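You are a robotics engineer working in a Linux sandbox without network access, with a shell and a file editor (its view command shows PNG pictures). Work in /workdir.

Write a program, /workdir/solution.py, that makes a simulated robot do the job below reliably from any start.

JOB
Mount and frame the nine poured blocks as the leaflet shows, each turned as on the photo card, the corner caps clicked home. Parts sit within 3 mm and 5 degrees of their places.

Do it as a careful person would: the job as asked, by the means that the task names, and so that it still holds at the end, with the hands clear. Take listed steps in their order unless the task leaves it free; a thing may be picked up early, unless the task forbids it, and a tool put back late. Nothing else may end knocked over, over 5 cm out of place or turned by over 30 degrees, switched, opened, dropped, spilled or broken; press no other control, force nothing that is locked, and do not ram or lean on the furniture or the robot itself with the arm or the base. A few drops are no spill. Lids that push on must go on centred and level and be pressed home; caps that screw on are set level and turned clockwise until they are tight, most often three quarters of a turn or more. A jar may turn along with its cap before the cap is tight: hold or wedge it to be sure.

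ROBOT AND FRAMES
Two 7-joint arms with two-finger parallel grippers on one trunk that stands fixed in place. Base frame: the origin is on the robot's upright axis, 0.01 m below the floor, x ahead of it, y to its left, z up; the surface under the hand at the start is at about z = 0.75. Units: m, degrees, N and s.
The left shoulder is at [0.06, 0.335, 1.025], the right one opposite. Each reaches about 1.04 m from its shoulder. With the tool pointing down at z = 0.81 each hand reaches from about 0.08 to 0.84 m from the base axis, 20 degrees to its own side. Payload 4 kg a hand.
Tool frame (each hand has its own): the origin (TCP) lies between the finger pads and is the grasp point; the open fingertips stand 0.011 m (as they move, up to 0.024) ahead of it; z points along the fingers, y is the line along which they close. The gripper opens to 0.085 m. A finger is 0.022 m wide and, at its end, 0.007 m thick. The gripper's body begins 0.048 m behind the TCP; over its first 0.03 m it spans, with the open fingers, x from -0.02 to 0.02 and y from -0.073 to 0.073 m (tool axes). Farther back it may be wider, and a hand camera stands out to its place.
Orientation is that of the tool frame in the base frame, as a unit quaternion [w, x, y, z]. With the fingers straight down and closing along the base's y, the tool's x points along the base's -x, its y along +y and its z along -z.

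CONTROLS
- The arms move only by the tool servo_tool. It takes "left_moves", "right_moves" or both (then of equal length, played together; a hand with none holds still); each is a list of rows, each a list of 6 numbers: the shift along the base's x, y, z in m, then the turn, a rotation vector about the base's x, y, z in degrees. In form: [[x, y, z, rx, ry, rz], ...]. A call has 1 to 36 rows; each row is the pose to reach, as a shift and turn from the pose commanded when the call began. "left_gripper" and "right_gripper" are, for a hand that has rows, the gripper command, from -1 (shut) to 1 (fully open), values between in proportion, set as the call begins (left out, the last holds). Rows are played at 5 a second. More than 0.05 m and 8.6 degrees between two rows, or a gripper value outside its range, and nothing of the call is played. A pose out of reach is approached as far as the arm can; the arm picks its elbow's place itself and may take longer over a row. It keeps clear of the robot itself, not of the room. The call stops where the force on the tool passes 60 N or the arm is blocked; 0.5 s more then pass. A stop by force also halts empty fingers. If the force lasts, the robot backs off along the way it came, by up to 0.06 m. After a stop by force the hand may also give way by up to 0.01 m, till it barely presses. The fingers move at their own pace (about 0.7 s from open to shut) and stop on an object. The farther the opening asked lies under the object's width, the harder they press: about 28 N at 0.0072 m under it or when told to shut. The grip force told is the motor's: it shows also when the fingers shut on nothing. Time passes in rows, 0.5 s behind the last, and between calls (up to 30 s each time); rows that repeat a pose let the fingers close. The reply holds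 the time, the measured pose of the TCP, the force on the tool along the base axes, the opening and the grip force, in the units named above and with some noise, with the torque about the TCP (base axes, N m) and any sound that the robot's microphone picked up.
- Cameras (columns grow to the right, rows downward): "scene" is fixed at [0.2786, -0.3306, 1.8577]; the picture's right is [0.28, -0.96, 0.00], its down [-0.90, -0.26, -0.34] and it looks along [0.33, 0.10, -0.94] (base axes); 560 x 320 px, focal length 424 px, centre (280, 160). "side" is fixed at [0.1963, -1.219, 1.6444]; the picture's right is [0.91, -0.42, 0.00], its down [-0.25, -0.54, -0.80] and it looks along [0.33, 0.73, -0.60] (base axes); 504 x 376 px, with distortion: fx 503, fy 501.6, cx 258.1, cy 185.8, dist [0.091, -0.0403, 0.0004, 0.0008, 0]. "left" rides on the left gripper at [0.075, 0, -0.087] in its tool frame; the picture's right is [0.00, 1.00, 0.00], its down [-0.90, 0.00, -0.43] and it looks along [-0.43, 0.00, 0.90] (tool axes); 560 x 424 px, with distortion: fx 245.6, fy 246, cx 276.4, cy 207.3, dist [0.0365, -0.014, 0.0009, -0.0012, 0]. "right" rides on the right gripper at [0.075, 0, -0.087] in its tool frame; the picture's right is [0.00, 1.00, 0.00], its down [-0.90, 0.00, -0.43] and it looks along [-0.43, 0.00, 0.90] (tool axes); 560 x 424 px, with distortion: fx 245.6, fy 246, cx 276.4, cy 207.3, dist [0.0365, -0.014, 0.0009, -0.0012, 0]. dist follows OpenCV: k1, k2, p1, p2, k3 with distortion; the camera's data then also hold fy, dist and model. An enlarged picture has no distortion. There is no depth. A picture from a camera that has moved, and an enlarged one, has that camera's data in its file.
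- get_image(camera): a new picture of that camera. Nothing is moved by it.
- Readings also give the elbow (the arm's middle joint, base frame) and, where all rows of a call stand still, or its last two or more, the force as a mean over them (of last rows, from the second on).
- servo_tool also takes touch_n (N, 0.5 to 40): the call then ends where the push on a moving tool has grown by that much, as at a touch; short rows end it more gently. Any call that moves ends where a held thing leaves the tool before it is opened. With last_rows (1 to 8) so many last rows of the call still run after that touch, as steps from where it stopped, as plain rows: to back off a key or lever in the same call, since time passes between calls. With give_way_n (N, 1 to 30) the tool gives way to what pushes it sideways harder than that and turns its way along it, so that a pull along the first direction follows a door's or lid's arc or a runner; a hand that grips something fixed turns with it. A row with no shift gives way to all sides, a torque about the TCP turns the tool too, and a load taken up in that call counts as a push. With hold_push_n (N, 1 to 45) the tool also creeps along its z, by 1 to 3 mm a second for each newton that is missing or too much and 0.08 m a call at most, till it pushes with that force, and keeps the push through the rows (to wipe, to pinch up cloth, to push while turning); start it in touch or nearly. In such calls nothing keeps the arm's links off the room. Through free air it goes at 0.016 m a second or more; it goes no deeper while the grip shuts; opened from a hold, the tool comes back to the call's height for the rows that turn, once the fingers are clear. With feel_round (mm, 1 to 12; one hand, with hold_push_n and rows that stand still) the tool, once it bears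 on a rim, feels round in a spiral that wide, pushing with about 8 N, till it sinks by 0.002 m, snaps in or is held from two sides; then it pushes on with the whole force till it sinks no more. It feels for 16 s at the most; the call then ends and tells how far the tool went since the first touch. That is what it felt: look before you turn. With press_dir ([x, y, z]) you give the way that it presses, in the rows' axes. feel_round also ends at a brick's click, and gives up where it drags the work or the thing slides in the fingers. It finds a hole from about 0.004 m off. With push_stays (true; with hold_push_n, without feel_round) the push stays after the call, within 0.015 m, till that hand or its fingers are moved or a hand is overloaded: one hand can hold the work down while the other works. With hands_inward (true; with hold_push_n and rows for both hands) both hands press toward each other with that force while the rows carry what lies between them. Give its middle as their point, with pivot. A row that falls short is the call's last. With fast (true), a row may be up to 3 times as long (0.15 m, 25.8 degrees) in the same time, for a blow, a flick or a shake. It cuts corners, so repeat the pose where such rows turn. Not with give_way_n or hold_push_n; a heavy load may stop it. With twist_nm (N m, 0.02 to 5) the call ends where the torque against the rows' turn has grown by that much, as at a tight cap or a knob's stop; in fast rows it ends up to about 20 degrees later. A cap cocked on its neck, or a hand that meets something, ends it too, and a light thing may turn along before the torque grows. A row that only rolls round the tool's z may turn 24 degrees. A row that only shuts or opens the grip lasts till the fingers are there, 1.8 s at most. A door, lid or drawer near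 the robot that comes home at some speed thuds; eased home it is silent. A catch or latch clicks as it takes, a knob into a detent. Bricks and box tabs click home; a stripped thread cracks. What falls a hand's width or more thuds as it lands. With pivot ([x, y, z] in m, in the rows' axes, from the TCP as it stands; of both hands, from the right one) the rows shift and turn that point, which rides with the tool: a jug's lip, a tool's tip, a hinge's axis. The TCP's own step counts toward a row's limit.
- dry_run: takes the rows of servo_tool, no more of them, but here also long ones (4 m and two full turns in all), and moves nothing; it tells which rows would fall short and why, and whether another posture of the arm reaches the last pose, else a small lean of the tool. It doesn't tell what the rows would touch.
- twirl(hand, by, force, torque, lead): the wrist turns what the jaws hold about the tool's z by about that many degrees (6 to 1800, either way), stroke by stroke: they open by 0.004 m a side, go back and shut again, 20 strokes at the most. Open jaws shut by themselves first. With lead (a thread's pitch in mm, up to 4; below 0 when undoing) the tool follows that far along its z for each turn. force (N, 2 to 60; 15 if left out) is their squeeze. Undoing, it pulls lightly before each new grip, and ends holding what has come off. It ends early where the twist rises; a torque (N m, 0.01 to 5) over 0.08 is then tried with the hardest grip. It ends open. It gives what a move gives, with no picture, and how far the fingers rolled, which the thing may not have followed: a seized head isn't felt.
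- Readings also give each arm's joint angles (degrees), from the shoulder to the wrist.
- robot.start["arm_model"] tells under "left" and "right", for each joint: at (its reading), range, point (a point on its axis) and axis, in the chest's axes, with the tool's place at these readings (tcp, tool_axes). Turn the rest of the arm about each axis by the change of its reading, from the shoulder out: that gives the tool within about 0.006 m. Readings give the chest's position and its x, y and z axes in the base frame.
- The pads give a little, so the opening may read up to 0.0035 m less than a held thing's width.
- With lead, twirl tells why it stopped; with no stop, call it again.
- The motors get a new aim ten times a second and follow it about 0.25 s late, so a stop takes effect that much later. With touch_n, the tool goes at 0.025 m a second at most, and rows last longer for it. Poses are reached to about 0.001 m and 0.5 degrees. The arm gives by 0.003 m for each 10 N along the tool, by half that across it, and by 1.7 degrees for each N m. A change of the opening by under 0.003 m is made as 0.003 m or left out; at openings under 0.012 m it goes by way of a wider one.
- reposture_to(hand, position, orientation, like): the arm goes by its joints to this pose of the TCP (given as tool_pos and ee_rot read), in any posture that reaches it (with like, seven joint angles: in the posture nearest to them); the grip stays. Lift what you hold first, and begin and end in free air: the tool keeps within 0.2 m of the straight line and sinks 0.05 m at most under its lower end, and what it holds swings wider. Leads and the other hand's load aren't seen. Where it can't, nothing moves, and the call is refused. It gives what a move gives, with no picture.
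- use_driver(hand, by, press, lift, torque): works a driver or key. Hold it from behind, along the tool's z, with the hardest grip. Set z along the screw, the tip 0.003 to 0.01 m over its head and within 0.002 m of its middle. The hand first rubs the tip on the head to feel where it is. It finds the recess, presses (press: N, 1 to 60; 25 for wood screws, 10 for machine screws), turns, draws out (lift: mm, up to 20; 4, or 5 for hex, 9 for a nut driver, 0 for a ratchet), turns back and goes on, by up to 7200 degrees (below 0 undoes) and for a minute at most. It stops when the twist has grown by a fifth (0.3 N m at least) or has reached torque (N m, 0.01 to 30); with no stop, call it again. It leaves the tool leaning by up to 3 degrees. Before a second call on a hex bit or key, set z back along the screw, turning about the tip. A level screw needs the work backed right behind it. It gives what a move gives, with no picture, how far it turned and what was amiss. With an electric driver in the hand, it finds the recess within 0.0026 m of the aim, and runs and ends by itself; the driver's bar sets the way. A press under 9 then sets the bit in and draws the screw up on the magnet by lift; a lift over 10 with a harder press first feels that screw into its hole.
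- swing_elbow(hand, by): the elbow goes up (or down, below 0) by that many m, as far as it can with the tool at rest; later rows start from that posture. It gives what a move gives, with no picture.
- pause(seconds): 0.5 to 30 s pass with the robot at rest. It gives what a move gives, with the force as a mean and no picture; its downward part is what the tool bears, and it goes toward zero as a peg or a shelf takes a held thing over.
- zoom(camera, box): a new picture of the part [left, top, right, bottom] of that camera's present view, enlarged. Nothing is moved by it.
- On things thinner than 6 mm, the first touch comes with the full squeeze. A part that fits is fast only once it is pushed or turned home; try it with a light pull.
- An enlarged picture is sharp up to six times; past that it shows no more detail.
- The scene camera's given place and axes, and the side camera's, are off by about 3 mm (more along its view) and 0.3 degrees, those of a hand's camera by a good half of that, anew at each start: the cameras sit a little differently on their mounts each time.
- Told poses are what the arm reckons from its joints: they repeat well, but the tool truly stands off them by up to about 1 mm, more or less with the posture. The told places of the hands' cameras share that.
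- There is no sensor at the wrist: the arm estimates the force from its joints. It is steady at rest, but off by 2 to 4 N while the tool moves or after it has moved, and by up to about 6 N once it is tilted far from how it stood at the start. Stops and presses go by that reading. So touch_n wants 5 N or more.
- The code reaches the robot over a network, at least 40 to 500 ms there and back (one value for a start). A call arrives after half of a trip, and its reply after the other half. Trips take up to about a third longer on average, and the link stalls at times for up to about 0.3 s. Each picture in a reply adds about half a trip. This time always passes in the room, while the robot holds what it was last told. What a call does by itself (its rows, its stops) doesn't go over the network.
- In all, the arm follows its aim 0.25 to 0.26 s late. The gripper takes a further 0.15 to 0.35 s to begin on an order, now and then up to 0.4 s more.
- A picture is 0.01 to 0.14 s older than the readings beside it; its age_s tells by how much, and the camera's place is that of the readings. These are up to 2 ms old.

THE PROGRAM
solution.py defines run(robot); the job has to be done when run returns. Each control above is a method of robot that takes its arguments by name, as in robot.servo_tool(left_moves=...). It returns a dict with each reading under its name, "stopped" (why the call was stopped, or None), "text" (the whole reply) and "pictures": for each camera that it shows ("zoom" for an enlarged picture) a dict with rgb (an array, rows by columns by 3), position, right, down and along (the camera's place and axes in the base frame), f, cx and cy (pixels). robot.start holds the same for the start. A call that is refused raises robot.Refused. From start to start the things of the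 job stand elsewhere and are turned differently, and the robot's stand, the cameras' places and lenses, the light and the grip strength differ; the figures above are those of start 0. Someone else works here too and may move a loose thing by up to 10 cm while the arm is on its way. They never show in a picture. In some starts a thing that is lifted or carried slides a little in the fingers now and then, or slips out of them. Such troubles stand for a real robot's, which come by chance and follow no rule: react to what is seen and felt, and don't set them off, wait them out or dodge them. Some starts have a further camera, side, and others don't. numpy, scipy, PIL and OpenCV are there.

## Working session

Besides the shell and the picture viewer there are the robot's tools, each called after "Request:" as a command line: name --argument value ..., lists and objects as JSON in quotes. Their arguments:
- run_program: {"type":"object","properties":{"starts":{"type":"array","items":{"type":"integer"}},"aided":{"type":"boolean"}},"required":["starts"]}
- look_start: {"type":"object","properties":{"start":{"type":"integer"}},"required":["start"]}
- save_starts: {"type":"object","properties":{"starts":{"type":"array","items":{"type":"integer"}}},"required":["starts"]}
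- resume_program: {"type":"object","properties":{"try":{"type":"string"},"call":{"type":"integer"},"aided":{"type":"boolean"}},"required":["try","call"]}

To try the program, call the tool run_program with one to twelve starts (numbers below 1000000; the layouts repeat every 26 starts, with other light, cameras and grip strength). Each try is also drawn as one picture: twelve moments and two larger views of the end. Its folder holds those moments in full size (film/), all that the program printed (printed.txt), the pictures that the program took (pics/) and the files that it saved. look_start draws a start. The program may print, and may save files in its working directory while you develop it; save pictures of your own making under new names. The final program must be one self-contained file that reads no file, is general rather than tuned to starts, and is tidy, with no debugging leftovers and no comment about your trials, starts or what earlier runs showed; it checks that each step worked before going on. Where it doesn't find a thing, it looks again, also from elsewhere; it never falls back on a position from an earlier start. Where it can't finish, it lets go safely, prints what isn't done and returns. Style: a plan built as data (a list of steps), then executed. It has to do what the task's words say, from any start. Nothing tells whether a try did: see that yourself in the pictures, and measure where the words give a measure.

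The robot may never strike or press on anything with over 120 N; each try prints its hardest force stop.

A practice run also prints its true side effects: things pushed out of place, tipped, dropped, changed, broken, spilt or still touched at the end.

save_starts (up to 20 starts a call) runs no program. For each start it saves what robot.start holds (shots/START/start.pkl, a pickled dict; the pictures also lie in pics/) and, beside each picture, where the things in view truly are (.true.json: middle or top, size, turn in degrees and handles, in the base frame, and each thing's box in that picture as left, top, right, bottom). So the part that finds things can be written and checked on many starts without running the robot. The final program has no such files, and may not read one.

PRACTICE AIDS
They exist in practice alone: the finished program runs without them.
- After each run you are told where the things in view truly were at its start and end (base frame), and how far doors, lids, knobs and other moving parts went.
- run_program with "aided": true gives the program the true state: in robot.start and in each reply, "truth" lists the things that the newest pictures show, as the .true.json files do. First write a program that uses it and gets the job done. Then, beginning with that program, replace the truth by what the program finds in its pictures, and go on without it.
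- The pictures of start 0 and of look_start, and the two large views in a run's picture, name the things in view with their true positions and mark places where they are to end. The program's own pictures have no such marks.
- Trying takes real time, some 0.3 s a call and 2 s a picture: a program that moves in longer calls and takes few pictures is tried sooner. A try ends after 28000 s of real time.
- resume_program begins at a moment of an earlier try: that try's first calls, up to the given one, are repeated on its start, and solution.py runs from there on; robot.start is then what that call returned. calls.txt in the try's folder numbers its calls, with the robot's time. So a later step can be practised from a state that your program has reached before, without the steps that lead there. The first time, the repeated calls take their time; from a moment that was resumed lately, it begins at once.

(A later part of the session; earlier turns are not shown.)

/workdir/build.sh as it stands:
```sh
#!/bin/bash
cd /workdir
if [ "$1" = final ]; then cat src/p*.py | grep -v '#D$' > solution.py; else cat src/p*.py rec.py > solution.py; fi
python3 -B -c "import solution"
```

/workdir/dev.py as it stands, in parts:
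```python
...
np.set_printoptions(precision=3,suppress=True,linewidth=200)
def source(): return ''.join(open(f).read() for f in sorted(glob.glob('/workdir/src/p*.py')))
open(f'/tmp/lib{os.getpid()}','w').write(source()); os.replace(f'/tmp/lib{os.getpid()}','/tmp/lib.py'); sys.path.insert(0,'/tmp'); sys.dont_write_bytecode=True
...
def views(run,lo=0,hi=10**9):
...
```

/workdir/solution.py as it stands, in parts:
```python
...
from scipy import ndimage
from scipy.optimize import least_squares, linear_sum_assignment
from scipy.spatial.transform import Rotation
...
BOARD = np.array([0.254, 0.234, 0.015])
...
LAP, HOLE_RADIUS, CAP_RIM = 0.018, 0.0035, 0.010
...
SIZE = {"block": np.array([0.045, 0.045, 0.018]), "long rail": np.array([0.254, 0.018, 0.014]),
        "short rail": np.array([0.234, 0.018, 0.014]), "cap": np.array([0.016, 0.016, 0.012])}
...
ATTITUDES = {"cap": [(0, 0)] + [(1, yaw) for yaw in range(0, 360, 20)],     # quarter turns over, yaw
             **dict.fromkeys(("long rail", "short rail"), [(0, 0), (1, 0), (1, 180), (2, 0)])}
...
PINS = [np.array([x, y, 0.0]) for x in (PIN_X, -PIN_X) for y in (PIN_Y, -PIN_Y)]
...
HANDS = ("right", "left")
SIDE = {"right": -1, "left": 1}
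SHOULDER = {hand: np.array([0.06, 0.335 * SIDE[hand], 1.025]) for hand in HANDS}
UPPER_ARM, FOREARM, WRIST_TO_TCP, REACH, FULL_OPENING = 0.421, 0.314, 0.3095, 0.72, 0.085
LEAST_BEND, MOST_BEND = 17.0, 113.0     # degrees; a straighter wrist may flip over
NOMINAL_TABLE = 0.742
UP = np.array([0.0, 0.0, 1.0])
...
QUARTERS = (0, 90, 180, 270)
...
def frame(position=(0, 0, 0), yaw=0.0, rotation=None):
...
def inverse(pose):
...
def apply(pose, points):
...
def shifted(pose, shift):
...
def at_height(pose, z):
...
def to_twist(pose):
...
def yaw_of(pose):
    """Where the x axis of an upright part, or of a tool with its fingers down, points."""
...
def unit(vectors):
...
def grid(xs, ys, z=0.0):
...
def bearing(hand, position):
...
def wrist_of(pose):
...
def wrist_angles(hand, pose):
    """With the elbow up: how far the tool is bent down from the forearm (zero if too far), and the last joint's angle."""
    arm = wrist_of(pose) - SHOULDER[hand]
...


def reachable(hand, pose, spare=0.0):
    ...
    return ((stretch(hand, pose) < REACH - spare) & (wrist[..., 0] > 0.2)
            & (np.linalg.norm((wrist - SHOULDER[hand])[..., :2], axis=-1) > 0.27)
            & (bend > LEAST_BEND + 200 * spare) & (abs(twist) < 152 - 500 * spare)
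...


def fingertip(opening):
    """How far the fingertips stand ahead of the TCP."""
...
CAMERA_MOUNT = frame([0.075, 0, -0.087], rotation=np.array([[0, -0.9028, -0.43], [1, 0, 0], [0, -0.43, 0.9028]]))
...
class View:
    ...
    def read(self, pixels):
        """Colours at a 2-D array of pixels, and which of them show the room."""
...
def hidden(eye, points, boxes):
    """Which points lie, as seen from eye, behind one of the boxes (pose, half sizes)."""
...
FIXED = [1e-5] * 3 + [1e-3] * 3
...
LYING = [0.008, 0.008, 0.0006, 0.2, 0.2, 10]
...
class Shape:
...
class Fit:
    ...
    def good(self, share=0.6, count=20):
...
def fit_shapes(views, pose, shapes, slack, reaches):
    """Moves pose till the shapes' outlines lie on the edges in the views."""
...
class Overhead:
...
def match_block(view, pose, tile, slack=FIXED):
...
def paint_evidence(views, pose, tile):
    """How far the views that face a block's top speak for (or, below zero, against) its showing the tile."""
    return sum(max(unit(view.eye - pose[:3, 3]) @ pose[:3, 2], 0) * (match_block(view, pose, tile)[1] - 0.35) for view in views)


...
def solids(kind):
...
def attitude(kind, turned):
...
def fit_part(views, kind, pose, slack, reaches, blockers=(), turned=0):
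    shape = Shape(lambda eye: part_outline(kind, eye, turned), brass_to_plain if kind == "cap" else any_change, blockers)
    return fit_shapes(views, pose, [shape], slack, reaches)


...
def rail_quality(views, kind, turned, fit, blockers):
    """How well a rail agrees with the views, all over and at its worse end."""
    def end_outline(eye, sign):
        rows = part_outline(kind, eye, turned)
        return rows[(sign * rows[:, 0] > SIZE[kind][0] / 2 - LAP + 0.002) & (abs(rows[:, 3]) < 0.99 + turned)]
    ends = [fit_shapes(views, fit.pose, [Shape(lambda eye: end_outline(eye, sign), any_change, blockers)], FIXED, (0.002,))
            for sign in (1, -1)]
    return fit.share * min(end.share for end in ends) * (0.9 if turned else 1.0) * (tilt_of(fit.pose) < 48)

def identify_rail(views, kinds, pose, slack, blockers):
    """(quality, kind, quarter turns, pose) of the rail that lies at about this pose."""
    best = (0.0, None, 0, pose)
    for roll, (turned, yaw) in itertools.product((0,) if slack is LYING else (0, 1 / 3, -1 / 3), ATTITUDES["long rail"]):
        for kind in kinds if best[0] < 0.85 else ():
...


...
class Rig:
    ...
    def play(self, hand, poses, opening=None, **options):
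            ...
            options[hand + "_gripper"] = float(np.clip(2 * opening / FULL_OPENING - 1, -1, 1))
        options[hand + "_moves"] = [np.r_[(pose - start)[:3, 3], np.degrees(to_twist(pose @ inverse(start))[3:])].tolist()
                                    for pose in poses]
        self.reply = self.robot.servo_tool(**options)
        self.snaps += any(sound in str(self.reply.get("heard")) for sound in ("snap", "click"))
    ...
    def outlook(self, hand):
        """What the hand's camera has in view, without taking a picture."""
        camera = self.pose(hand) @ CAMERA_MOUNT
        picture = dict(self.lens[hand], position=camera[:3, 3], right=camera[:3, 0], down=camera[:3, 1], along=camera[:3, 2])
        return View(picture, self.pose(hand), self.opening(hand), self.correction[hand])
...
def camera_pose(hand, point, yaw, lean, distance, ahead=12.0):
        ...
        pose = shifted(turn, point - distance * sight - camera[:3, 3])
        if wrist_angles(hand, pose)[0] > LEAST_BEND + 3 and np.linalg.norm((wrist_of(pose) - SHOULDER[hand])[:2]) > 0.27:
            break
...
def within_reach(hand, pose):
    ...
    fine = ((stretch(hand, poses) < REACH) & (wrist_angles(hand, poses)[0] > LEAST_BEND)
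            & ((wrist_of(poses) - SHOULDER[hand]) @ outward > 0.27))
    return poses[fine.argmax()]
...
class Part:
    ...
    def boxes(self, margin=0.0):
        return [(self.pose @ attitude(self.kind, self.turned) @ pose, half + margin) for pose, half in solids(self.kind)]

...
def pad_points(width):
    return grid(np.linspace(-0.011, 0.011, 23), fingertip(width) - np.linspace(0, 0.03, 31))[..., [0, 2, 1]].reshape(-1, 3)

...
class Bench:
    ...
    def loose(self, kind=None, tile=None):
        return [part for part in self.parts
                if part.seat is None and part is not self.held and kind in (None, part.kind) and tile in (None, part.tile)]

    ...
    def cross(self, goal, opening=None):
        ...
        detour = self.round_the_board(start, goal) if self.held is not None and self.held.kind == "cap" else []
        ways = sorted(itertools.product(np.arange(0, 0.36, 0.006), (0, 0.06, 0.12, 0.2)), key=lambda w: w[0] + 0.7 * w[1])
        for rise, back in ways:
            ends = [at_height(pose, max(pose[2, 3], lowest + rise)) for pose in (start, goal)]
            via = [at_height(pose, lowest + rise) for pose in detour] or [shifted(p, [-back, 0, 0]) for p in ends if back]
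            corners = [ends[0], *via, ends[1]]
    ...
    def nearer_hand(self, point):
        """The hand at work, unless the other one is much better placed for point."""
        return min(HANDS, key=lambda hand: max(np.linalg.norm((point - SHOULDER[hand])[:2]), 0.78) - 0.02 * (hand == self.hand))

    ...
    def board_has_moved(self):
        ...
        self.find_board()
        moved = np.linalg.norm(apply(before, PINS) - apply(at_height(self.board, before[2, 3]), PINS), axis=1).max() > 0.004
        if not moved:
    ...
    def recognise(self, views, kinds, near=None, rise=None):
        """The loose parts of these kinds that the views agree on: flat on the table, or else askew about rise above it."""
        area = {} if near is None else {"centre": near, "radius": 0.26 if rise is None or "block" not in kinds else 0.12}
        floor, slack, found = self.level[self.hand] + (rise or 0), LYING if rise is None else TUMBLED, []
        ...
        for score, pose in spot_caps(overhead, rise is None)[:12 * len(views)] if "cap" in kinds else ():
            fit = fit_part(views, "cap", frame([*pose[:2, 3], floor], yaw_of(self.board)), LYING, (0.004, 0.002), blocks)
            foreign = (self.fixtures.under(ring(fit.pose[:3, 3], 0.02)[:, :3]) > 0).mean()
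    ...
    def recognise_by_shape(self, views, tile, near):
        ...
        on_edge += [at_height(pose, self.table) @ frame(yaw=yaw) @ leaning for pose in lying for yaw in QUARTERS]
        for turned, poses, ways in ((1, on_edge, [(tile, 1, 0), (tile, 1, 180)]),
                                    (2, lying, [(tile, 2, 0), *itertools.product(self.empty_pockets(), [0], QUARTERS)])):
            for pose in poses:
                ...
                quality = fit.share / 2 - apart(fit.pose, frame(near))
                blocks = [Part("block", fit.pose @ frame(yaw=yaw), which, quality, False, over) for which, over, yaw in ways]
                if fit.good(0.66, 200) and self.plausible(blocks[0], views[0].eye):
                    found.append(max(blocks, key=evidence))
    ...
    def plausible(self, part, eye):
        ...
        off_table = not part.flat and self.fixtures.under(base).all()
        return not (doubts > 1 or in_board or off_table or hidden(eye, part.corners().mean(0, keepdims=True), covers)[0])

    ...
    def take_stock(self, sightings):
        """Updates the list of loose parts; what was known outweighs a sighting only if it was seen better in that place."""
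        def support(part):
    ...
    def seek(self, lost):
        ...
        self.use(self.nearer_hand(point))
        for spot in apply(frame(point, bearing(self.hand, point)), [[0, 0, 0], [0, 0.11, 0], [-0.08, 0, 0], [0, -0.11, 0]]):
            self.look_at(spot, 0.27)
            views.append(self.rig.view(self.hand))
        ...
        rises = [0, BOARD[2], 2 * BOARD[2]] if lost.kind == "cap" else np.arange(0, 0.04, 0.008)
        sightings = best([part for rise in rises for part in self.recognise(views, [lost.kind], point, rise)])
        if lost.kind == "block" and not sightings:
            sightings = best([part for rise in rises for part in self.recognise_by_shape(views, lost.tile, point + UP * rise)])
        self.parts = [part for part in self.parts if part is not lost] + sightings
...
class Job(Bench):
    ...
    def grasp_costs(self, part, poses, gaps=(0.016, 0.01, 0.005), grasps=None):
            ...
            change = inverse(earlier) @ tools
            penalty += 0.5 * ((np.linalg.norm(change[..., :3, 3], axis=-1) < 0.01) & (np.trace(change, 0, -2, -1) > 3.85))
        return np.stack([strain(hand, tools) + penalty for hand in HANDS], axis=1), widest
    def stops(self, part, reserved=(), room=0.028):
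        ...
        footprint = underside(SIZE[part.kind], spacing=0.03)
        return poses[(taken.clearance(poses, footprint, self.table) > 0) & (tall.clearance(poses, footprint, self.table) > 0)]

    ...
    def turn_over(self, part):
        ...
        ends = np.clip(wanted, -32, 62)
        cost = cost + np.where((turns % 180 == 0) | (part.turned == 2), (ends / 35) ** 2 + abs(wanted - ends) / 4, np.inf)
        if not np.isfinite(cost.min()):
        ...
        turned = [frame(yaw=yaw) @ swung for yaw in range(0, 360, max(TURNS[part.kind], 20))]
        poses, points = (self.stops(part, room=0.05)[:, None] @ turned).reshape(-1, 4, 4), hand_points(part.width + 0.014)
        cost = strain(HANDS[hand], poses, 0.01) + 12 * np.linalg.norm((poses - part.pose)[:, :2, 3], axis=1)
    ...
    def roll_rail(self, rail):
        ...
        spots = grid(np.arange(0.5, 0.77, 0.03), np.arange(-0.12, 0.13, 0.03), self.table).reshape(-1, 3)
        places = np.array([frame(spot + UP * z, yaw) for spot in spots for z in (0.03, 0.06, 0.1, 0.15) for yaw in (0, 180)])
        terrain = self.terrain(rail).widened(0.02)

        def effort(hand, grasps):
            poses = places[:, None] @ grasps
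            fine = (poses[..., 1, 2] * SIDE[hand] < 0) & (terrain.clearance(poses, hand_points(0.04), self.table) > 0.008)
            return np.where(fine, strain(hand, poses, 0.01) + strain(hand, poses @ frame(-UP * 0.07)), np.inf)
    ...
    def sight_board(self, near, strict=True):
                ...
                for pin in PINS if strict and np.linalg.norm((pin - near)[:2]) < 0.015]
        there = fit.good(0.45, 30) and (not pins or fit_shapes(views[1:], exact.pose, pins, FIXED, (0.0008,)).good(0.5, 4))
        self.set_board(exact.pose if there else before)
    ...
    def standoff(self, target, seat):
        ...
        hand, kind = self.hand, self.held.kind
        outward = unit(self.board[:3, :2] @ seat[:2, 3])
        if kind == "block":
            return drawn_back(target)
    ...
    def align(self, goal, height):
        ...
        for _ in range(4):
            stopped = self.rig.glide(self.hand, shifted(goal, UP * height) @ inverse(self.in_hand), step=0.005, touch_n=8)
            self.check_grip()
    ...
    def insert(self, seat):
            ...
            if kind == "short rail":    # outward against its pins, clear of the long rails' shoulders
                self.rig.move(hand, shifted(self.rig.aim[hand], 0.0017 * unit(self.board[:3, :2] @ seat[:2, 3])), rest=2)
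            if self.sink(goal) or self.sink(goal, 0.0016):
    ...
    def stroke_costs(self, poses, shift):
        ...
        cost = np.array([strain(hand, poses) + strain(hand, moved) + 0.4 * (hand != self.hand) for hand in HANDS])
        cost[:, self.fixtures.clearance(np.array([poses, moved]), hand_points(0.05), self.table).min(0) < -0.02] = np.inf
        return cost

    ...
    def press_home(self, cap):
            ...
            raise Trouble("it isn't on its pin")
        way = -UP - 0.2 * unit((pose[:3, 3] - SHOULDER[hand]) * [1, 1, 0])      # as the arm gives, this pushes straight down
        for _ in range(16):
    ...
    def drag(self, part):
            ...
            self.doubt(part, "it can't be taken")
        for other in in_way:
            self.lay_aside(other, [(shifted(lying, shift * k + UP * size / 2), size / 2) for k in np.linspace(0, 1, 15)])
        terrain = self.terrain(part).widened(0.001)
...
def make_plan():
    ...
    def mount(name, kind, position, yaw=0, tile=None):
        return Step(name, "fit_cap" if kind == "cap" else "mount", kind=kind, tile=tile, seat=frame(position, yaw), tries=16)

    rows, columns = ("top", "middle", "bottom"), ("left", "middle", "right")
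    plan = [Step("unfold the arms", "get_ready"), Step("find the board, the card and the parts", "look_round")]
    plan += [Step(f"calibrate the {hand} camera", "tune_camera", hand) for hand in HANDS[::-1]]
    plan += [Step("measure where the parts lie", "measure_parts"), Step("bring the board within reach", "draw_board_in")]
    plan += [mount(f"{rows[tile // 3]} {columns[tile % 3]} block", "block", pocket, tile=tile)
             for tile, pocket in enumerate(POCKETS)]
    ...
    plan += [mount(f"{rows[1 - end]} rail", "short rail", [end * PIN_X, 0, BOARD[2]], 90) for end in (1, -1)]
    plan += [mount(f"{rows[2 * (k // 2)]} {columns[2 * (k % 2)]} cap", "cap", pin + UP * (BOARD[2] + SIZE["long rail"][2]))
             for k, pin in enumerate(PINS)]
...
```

```bash
cd /workdir && cp -r src /tmp/src_031 && cat > e3.py <<'E'
import glob
def sub(a,b):
    hits=[f for f in glob.glob('/workdir/src/p*.py') if a in open(f).read()]
    assert len(hits)==1,(a,hits)
    s=open(hits[0]).read(); assert s.count(a)==1,a; open(hits[0],'w').write(s.replace(a,b))
sub('import least_squares, linear_sum_assignment','import least_squares')
sub('''"""With the elbow up: how far the tool is bent down from the forearm (zero if too far), and the last joint's angle."""''',
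    '''"""With the elbow up: the tool's bend down from the forearm (zero if too far), and the last joint's angle."""''')
sub('''    return sum(max(unit(view.eye - pose[:3, 3]) @ pose[:3, 2], 0) * (match_block(view, pose, tile)[1] - 0.35) for view in views)''',
    '''    return sum(max(unit(view.eye - pose[:3, 3]) @ pose[:3, 2], 0) * (match_block(view, pose, tile)[1] - 0.35)
               for view in views)''')
sub('''    shape = Shape(lambda eye: part_outline(kind, eye, turned), brass_to_plain if kind == "cap" else any_change, blockers)
''','''    contrast = brass_to_plain if kind == "cap" else any_change
    shape = Shape(lambda eye: part_outline(kind, eye, turned), contrast, blockers)
''')
sub('''    def end_outline(eye, sign):
        rows = part_outline(kind, eye, turned)
        return rows[(sign * rows[:, 0] > SIZE[kind][0] / 2 - LAP + 0.002) & (abs(rows[:, 3]) < 0.99 + turned)]
    ends = [fit_shapes(views, fit.pose, [Shape(lambda eye: end_outline(eye, sign), any_change, blockers)], FIXED, (0.002,))
            for sign in (1, -1)]
    return fit.share * min(end.share for end in ends) * (0.9''','''    def end_share(sign):
        def outline(eye):
            rows = part_outline(kind, eye, turned)
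            return rows[(sign * rows[:, 0] > SIZE[kind][0] / 2 - LAP + 0.002) & (abs(rows[:, 3]) < 0.99 + turned)]
        return fit_shapes(views, fit.pose, [Shape(outline, any_change, blockers)], FIXED, (0.002,)).share
    return fit.share * min(end_share(1), end_share(-1)) * (0.9''')
sub('''    best = (0.0, None, 0, pose)
    for roll, (turned, yaw) in itertools.product((0,) if slack is LYING else (0, 1 / 3, -1 / 3), ATTITUDES["long rail"]):''',
'''    best, rolls = (0.0, None, 0, pose), (0,) if slack is LYING else (0, 1 / 3, -1 / 3)
    for roll, (turned, yaw) in itertools.product(rolls, ATTITUDES["long rail"]):''')
sub('''        options[hand + "_moves"] = [np.r_[(pose - start)[:3, 3], np.degrees(to_twist(pose @ inverse(start))[3:])].tolist()
                                    for pose in poses]
''','''        rows = [np.r_[(pose - start)[:3, 3], np.degrees(to_twist(pose @ inverse(start))[3:])] for pose in poses]
        options[hand + "_moves"] = [row.tolist() for row in rows]
''')
sub('''        camera = self.pose(hand) @ CAMERA_MOUNT
        picture = dict(self.lens[hand], position=camera[:3, 3], right=camera[:3, 0], down=camera[:3, 1], along=camera[:3, 2])''',
'''        right, down, along, position = (self.pose(hand) @ CAMERA_MOUNT)[:3].T
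        picture = dict(self.lens[hand], position=position, right=right, down=down, along=along)''')
sub('''        if wrist_angles(hand, pose)[0] > LEAST_BEND + 3 and np.linalg.norm((wrist_of(pose) - SHOULDER[hand])[:2]) > 0.27:''',
'''        out = np.linalg.norm((wrist_of(pose) - SHOULDER[hand])[:2])
        if wrist_angles(hand, pose)[0] > LEAST_BEND + 3 and out > LEAST_REACH:''')
sub('@ outward > 0.27))','@ outward > LEAST_REACH))')
sub('[..., :2], axis=-1) > 0.27)','[..., :2], axis=-1) > LEAST_REACH)')
sub('''UPPER_ARM, FOREARM, WRIST_TO_TCP, REACH, FULL_OPENING = 0.421, 0.314, 0.3095, 0.72, 0.085
''','''UPPER_ARM, FOREARM, WRIST_TO_TCP, FULL_OPENING = 0.421, 0.314, 0.3095, 0.085
LEAST_REACH, REACH = 0.27, 0.72         # from the shoulder to the wrist
''')
sub('''        return [(self.pose @ attitude(self.kind, self.turned) @ pose, half + margin) for pose, half in solids(self.kind)]''',
'''        own = self.pose @ attitude(self.kind, self.turned)
        return [(own @ pose, half + margin) for pose, half in solids(self.kind)]''')
sub('''    return grid(np.linspace(-0.011, 0.011, 23), fingertip(width) - np.linspace(0, 0.03, 31))[..., [0, 2, 1]].reshape(-1, 3)''',
'''    face = grid(np.linspace(-0.011, 0.011, 23), fingertip(width) - np.linspace(0, 0.03, 31))
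    return face[..., [0, 2, 1]].reshape(-1, 3)''')
sub('''        return [part for part in self.parts
                if part.seat is None and part is not self.held and kind in (None, part.kind) and tile in (None, part.tile)]''',
'''        return [part for part in self.parts if part.seat is None and part is not self.held
                and kind in (None, part.kind) and tile in (None, part.tile)]''')
sub('''        ways = sorted(itertools.product(np.arange(0, 0.36, 0.006), (0, 0.06, 0.12, 0.2)), key=lambda w: w[0] + 0.7 * w[1])
        for rise, back in ways:''','''        ways = itertools.product(np.arange(0, 0.36, 0.006), (0, 0.06, 0.12, 0.2))
        for rise, back in sorted(ways, key=lambda way: way[0] + 0.7 * way[1]):''')
sub('''            via = [at_height(pose, lowest + rise) for pose in detour] or [shifted(p, [-back, 0, 0]) for p in ends if back]''',
'''            via = ([at_height(pose, lowest + rise) for pose in detour]
                   or [shifted(pose, [-back, 0, 0]) for pose in ends if back])''')
sub('''        return min(HANDS, key=lambda hand: max(np.linalg.norm((point - SHOULDER[hand])[:2]), 0.78) - 0.02 * (hand == self.hand))''',
'''        def cost(hand):
            return max(np.linalg.norm((point - SHOULDER[hand])[:2]), 0.78) - 0.02 * (hand == self.hand)
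        return min(HANDS, key=cost)''')
sub('''        moved = np.linalg.norm(apply(before, PINS) - apply(at_height(self.board, before[2, 3]), PINS), axis=1).max() > 0.004''',
'''        moved = np.linalg.norm((apply(before, PINS) - apply(self.board, PINS))[:, :2], axis=1).max() > 0.004''')
sub('"""The loose parts of these kinds that the views agree on: flat on the table, or else askew about rise above it."""',
    '"""The loose parts of these kinds that the views show: flat on the table, or askew about rise above it."""')
sub('''        area = {} if near is None else {"centre": near, "radius": 0.26 if rise is None or "block" not in kinds else 0.12}''',
'''        radius = 0.26 if rise is None or "block" not in kinds else 0.12
        area = {} if near is None else {"centre": near, "radius": radius}''')
sub('''            fit = fit_part(views, "cap", frame([*pose[:2, 3], floor], yaw_of(self.board)), LYING, (0.004, 0.002), blocks)''',
'''            start = frame([*pose[:2, 3], floor], yaw_of(self.board))
            fit = fit_part(views, "cap", start, LYING, (0.004, 0.002), blocks)''')
sub('''        for turned, poses, ways in ((1, on_edge, [(tile, 1, 0), (tile, 1, 180)]),
                                    (2, lying, [(tile, 2, 0), *itertools.product(self.empty_pockets(), [0], QUARTERS)])):''',
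'''        face_up = itertools.product(self.empty_pockets(), [0], QUARTERS)
        for turned, poses, ways in ((1, on_edge, [(tile, 1, 0), (tile, 1, 180)]), (2, lying, [(tile, 2, 0), *face_up])):''')
sub('''                blocks = [Part("block", fit.pose @ frame(yaw=yaw), which, quality, False, over) for which, over, yaw in ways]''',
'''                blocks = [Part("block", fit.pose @ frame(yaw=yaw), which, quality, False, over)
                          for which, over, yaw in ways]''')
sub('''        return not (doubts > 1 or in_board or off_table or hidden(eye, part.corners().mean(0, keepdims=True), covers)[0])''',
'''        covered = hidden(eye, part.corners().mean(0, keepdims=True), covers)[0]
        return not (doubts > 1 or in_board or off_table or covered)''')
sub('"""Updates the list of loose parts; what was known outweighs a sighting only if it was seen better in that place."""',
    '"""Updates the loose parts; what was known outweighs a sighting only if it was seen better in that place."""')
sub('''        for spot in apply(frame(point, bearing(self.hand, point)), [[0, 0, 0], [0, 0.11, 0], [-0.08, 0, 0], [0, -0.11, 0]]):
            self.look_at(spot, 0.27)''','''        for offset in ([0, 0, 0], [0, 0.11, 0], [-0.08, 0, 0], [0, -0.11, 0]):
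            self.look_at(apply(frame(point, bearing(self.hand, point)), offset), 0.27)''')
sub('''            sightings = best([part for rise in rises for part in self.recognise_by_shape(views, lost.tile, point + UP * rise)])''',
'''            sightings = best([part for rise in rises
                              for part in self.recognise_by_shape(views, lost.tile, point + UP * rise)])''')
sub('''            penalty += 0.5 * ((np.linalg.norm(change[..., :3, 3], axis=-1) < 0.01) & (np.trace(change, 0, -2, -1) > 3.85))''',
'''            penalty[(np.linalg.norm(change[..., :3, 3], axis=-1) < 0.01) & (np.trace(change, 0, -2, -1) > 3.85)] += 0.5''')
sub('''        return poses[(taken.clearance(poses, footprint, self.table) > 0) & (tall.clearance(poses, footprint, self.table) > 0)]''',
'''        return poses[np.minimum(*(terrain.clearance(poses, footprint, self.table) for terrain in (taken, tall))) > 0]''')
sub('''        cost = cost + np.where((turns % 180 == 0) | (part.turned == 2), (ends / 35) ** 2 + abs(wanted - ends) / 4, np.inf)''',
'''        rights_it = (turns % 180 == 0) | (part.turned == 2)
        cost = cost + np.where(rights_it, (ends / 35) ** 2 + abs(wanted - ends) / 4, np.inf)''')
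sub('''        poses, points = (self.stops(part, room=0.05)[:, None] @ turned).reshape(-1, 4, 4), hand_points(part.width + 0.014)''',
'''        poses = (self.stops(part, room=0.05)[:, None] @ turned).reshape(-1, 4, 4)
        points = hand_points(part.width + 0.014)''')
sub('''        places = np.array([frame(spot + UP * z, yaw) for spot in spots for z in (0.03, 0.06, 0.1, 0.15) for yaw in (0, 180)])''',
'''        places = np.array([frame(spot + UP * z, yaw)
                           for spot in spots for z in (0.03, 0.06, 0.1, 0.15) for yaw in (0, 180)])''')
sub('''            fine = (poses[..., 1, 2] * SIDE[hand] < 0) & (terrain.clearance(poses, hand_points(0.04), self.table) > 0.008)''',
'''            fine = poses[..., 1, 2] * SIDE[hand] < 0
            fine &= terrain.clearance(poses, hand_points(0.04), self.table) > 0.008''')
sub('''        there = fit.good(0.45, 30) and (not pins or fit_shapes(views[1:], exact.pose, pins, FIXED, (0.0008,)).good(0.5, 4))''',
'''        pin_seen = not pins or fit_shapes(views[1:], exact.pose, pins, FIXED, (0.0008,)).good(0.5, 4)
        there = fit.good(0.45, 30) and pin_seen''')
sub('''            stopped = self.rig.glide(self.hand, shifted(goal, UP * height) @ inverse(self.in_hand), step=0.005, touch_n=8)''',
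'''            target = shifted(goal, UP * height) @ inverse(self.in_hand)
            stopped = self.rig.glide(self.hand, target, step=0.005, touch_n=8)''')
sub('''                self.rig.move(hand, shifted(self.rig.aim[hand], 0.0017 * unit(self.board[:3, :2] @ seat[:2, 3])), rest=2)''',
'''                outward = unit(self.board[:3, :2] @ seat[:2, 3])
                self.rig.move(hand, shifted(self.rig.aim[hand], 0.0017 * outward), rest=2)''')
sub('''        cost[:, self.fixtures.clearance(np.array([poses, moved]), hand_points(0.05), self.table).min(0) < -0.02] = np.inf
        return cost''','''        room = self.fixtures.clearance(np.array([poses, moved]), hand_points(0.05), self.table).min(0)
        return np.where(room < -0.02, np.inf, cost)''')
sub('''        way = -UP - 0.2 * unit((pose[:3, 3] - SHOULDER[hand]) * [1, 1, 0])      # as the arm gives, this pushes straight down''',
'''        way = -UP - 0.2 * unit((pose[:3, 3] - SHOULDER[hand]) * [1, 1, 0])      # straight down, as the arm gives''')
sub('''        for other in in_way:
            self.lay_aside(other, [(shifted(lying, shift * k + UP * size / 2), size / 2) for k in np.linspace(0, 1, 15)])''',
'''        lane = [(shifted(lying, shift * k + UP * size / 2), size / 2) for k in np.linspace(0, 1, 15)]
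        for other in in_way:
            self.lay_aside(other, lane)''')
sub('''        return Step(name, "fit_cap" if kind == "cap" else "mount", kind=kind, tile=tile, seat=frame(position, yaw), tries=16)''',
'''        action = "fit_cap" if kind == "cap" else "mount"
        return Step(name, action, kind=kind, tile=tile, seat=frame(position, yaw), tries=16)''')
sub('''    plan = [Step("unfold the arms", "get_ready"), Step("find the board, the card and the parts", "look_round")]
    plan += [Step(f"calibrate the {hand} camera", "tune_camera", hand) for hand in HANDS[::-1]]
    plan += [Step("measure where the parts lie", "measure_parts"), Step("bring the board within reach", "draw_board_in")]
''','''    frame_top = UP * (BOARD[2] + SIZE["long rail"][2])
    plan = [Step("unfold the arms", "get_ready"),
            Step("find the board, the card and the parts", "look_round"),
            Step("calibrate the left camera", "tune_camera", "left"),
            Step("calibrate the right camera", "tune_camera", "right"),
            Step("measure where the parts lie", "measure_parts"),
            Step("bring the board within reach", "draw_board_in")]
''')
sub('pin + UP * (BOARD[2] + SIZE["long rail"][2]))','pin + frame_top)')
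E
python3 e3.py && ./build.sh final && awk 'length>120' solution.py; grep -n "print" solution.py; grep -n "#" solution.py | grep -v "# ----" | cut -c1-150; wc solution.py; cp solution.py /tmp/final_a.py
```

```text
1631:        footprint = underside(SIZE[part.kind], spacing=0.03)
1632:        return poses[np.minimum(*(terrain.clearance(poses, footprint, self.table) for terrain in (taken, tall))) > 0]
2044:        roomy, footprint, options = solid.widened(0.02), apply(lying, underside(size, -0.003, 0.01)), []
2047:            swept = footprint + np.vstack([np.linspace(0, shift, 20)[2:], shift + next_shift])[:, None]
2246:            print(f"{step.name}: {trouble}")
2258:            print(f"while clearing the hands: {trouble}")
2259:    print("Not done: " + "; ".join(step.name for step in plan) if plan else "The picture is mounted and framed.")
19:# The kit (m).
27:COUNT = {"block": 1, "long rail": 2, "short rail": 2, "cap": 4}    # of parts that are alike
29:ATTITUDES = {"cap": [(0, 0)] + [(1, yaw) for yaw in range(0, 360, 20)],     # quarter turns over, yaw
35:# The robot (m).
40:LEAST_REACH, REACH = 0.27, 0.72         # from the shoulder to the wrist
41:LEAST_BEND, MOST_BEND = 17.0, 113.0     # degrees; a straighter wrist may flip over
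254:# An outline is an array of rows: a point, the edge's direction there, and the way out of the
255:# thing across that edge. A slack tells how far a pose may be off along and about its own axes
256:# (m, degrees).
310:    outline: Callable           # gives the outline as seen from an eye
311:    contrast: Callable          # rates colour profiles across it
312:    blockers: Sequence = ()     # boxes that may hide it
842:        self.aim = {hand: self.pose(hand) for hand in HANDS}    # the commanded poses, which rows start from
843:        self.snaps = 0      # how many have been heard
984:    quality: float = 0.0        # how well it was seen; zero if it has gone astray
985:    flat: bool = True           # whether it lies flat on the table
986:    turned: int = 0             # by how many quarter turns it is overturned
987:    seat: np.ndarray = None     # its pose on the board, once it is mounted
988:    fast: bool = False          # whether it has clicked home
1089:         "cap": (0.0006, CAP_RIM)}      # half the length and the height of what the pads can grip
1171:    seat: np.ndarray = None     # where it goes on the board, or else
1172:    stop: np.ndarray = None     # where it is set down to be taken anew
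1183:        self.level = dict.fromkeys(HANDS, NOMINAL_TABLE)    # the table's height as each arm reckons it
1186:        self.phantoms = []                                  # sightings that a close look didn't bear out
1187:        self.tried = []                                     # the tool poses of the grasps so far
1189:        self.hand = HANDS[0]                                # the hand at work; the other one is parked
1192:    # -- state
1231:    # -- getting about
1316:    # -- the board and the card
1412:    # -- the loose parts
1596:         "cap": PIN_TOP - BOARD[2] - 0.014}     # how far above its seat a part begins to engage
1597:SEATED = {"block": 0.0014, "long rail": 0.0022, "short rail": 0.0013, "cap": 0.0045}   # a cap before its press
1598:HOVER = {"block": 0.042, "long rail": 0.052, "short rail": 0.052, "cap": 0.052}    # over the table
1604:    # -- choosing how
1619:        for earlier in self.tried:      # what didn't work is best tried another way
1655:    # -- taking and leaving
1838:    # -- fitting
1866:            behind = outward[0] > 0.7   # nothing is held over the table behind the board, which is hard to reach
1937:            if kind == "short rail":    # outward against its pins, clear of the long rails' shoulders
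2010:        way = -UP - 0.2 * unit((pose[:3, 3] - SHOULDER[hand]) * [1, 1, 0])      # straight down, as the arm gives
2020:    # -- making room
2119:    # -- the steps
2211:    seat: np.ndarray = None     # in the board's frame
  2259  14015 118494 solution.py
```

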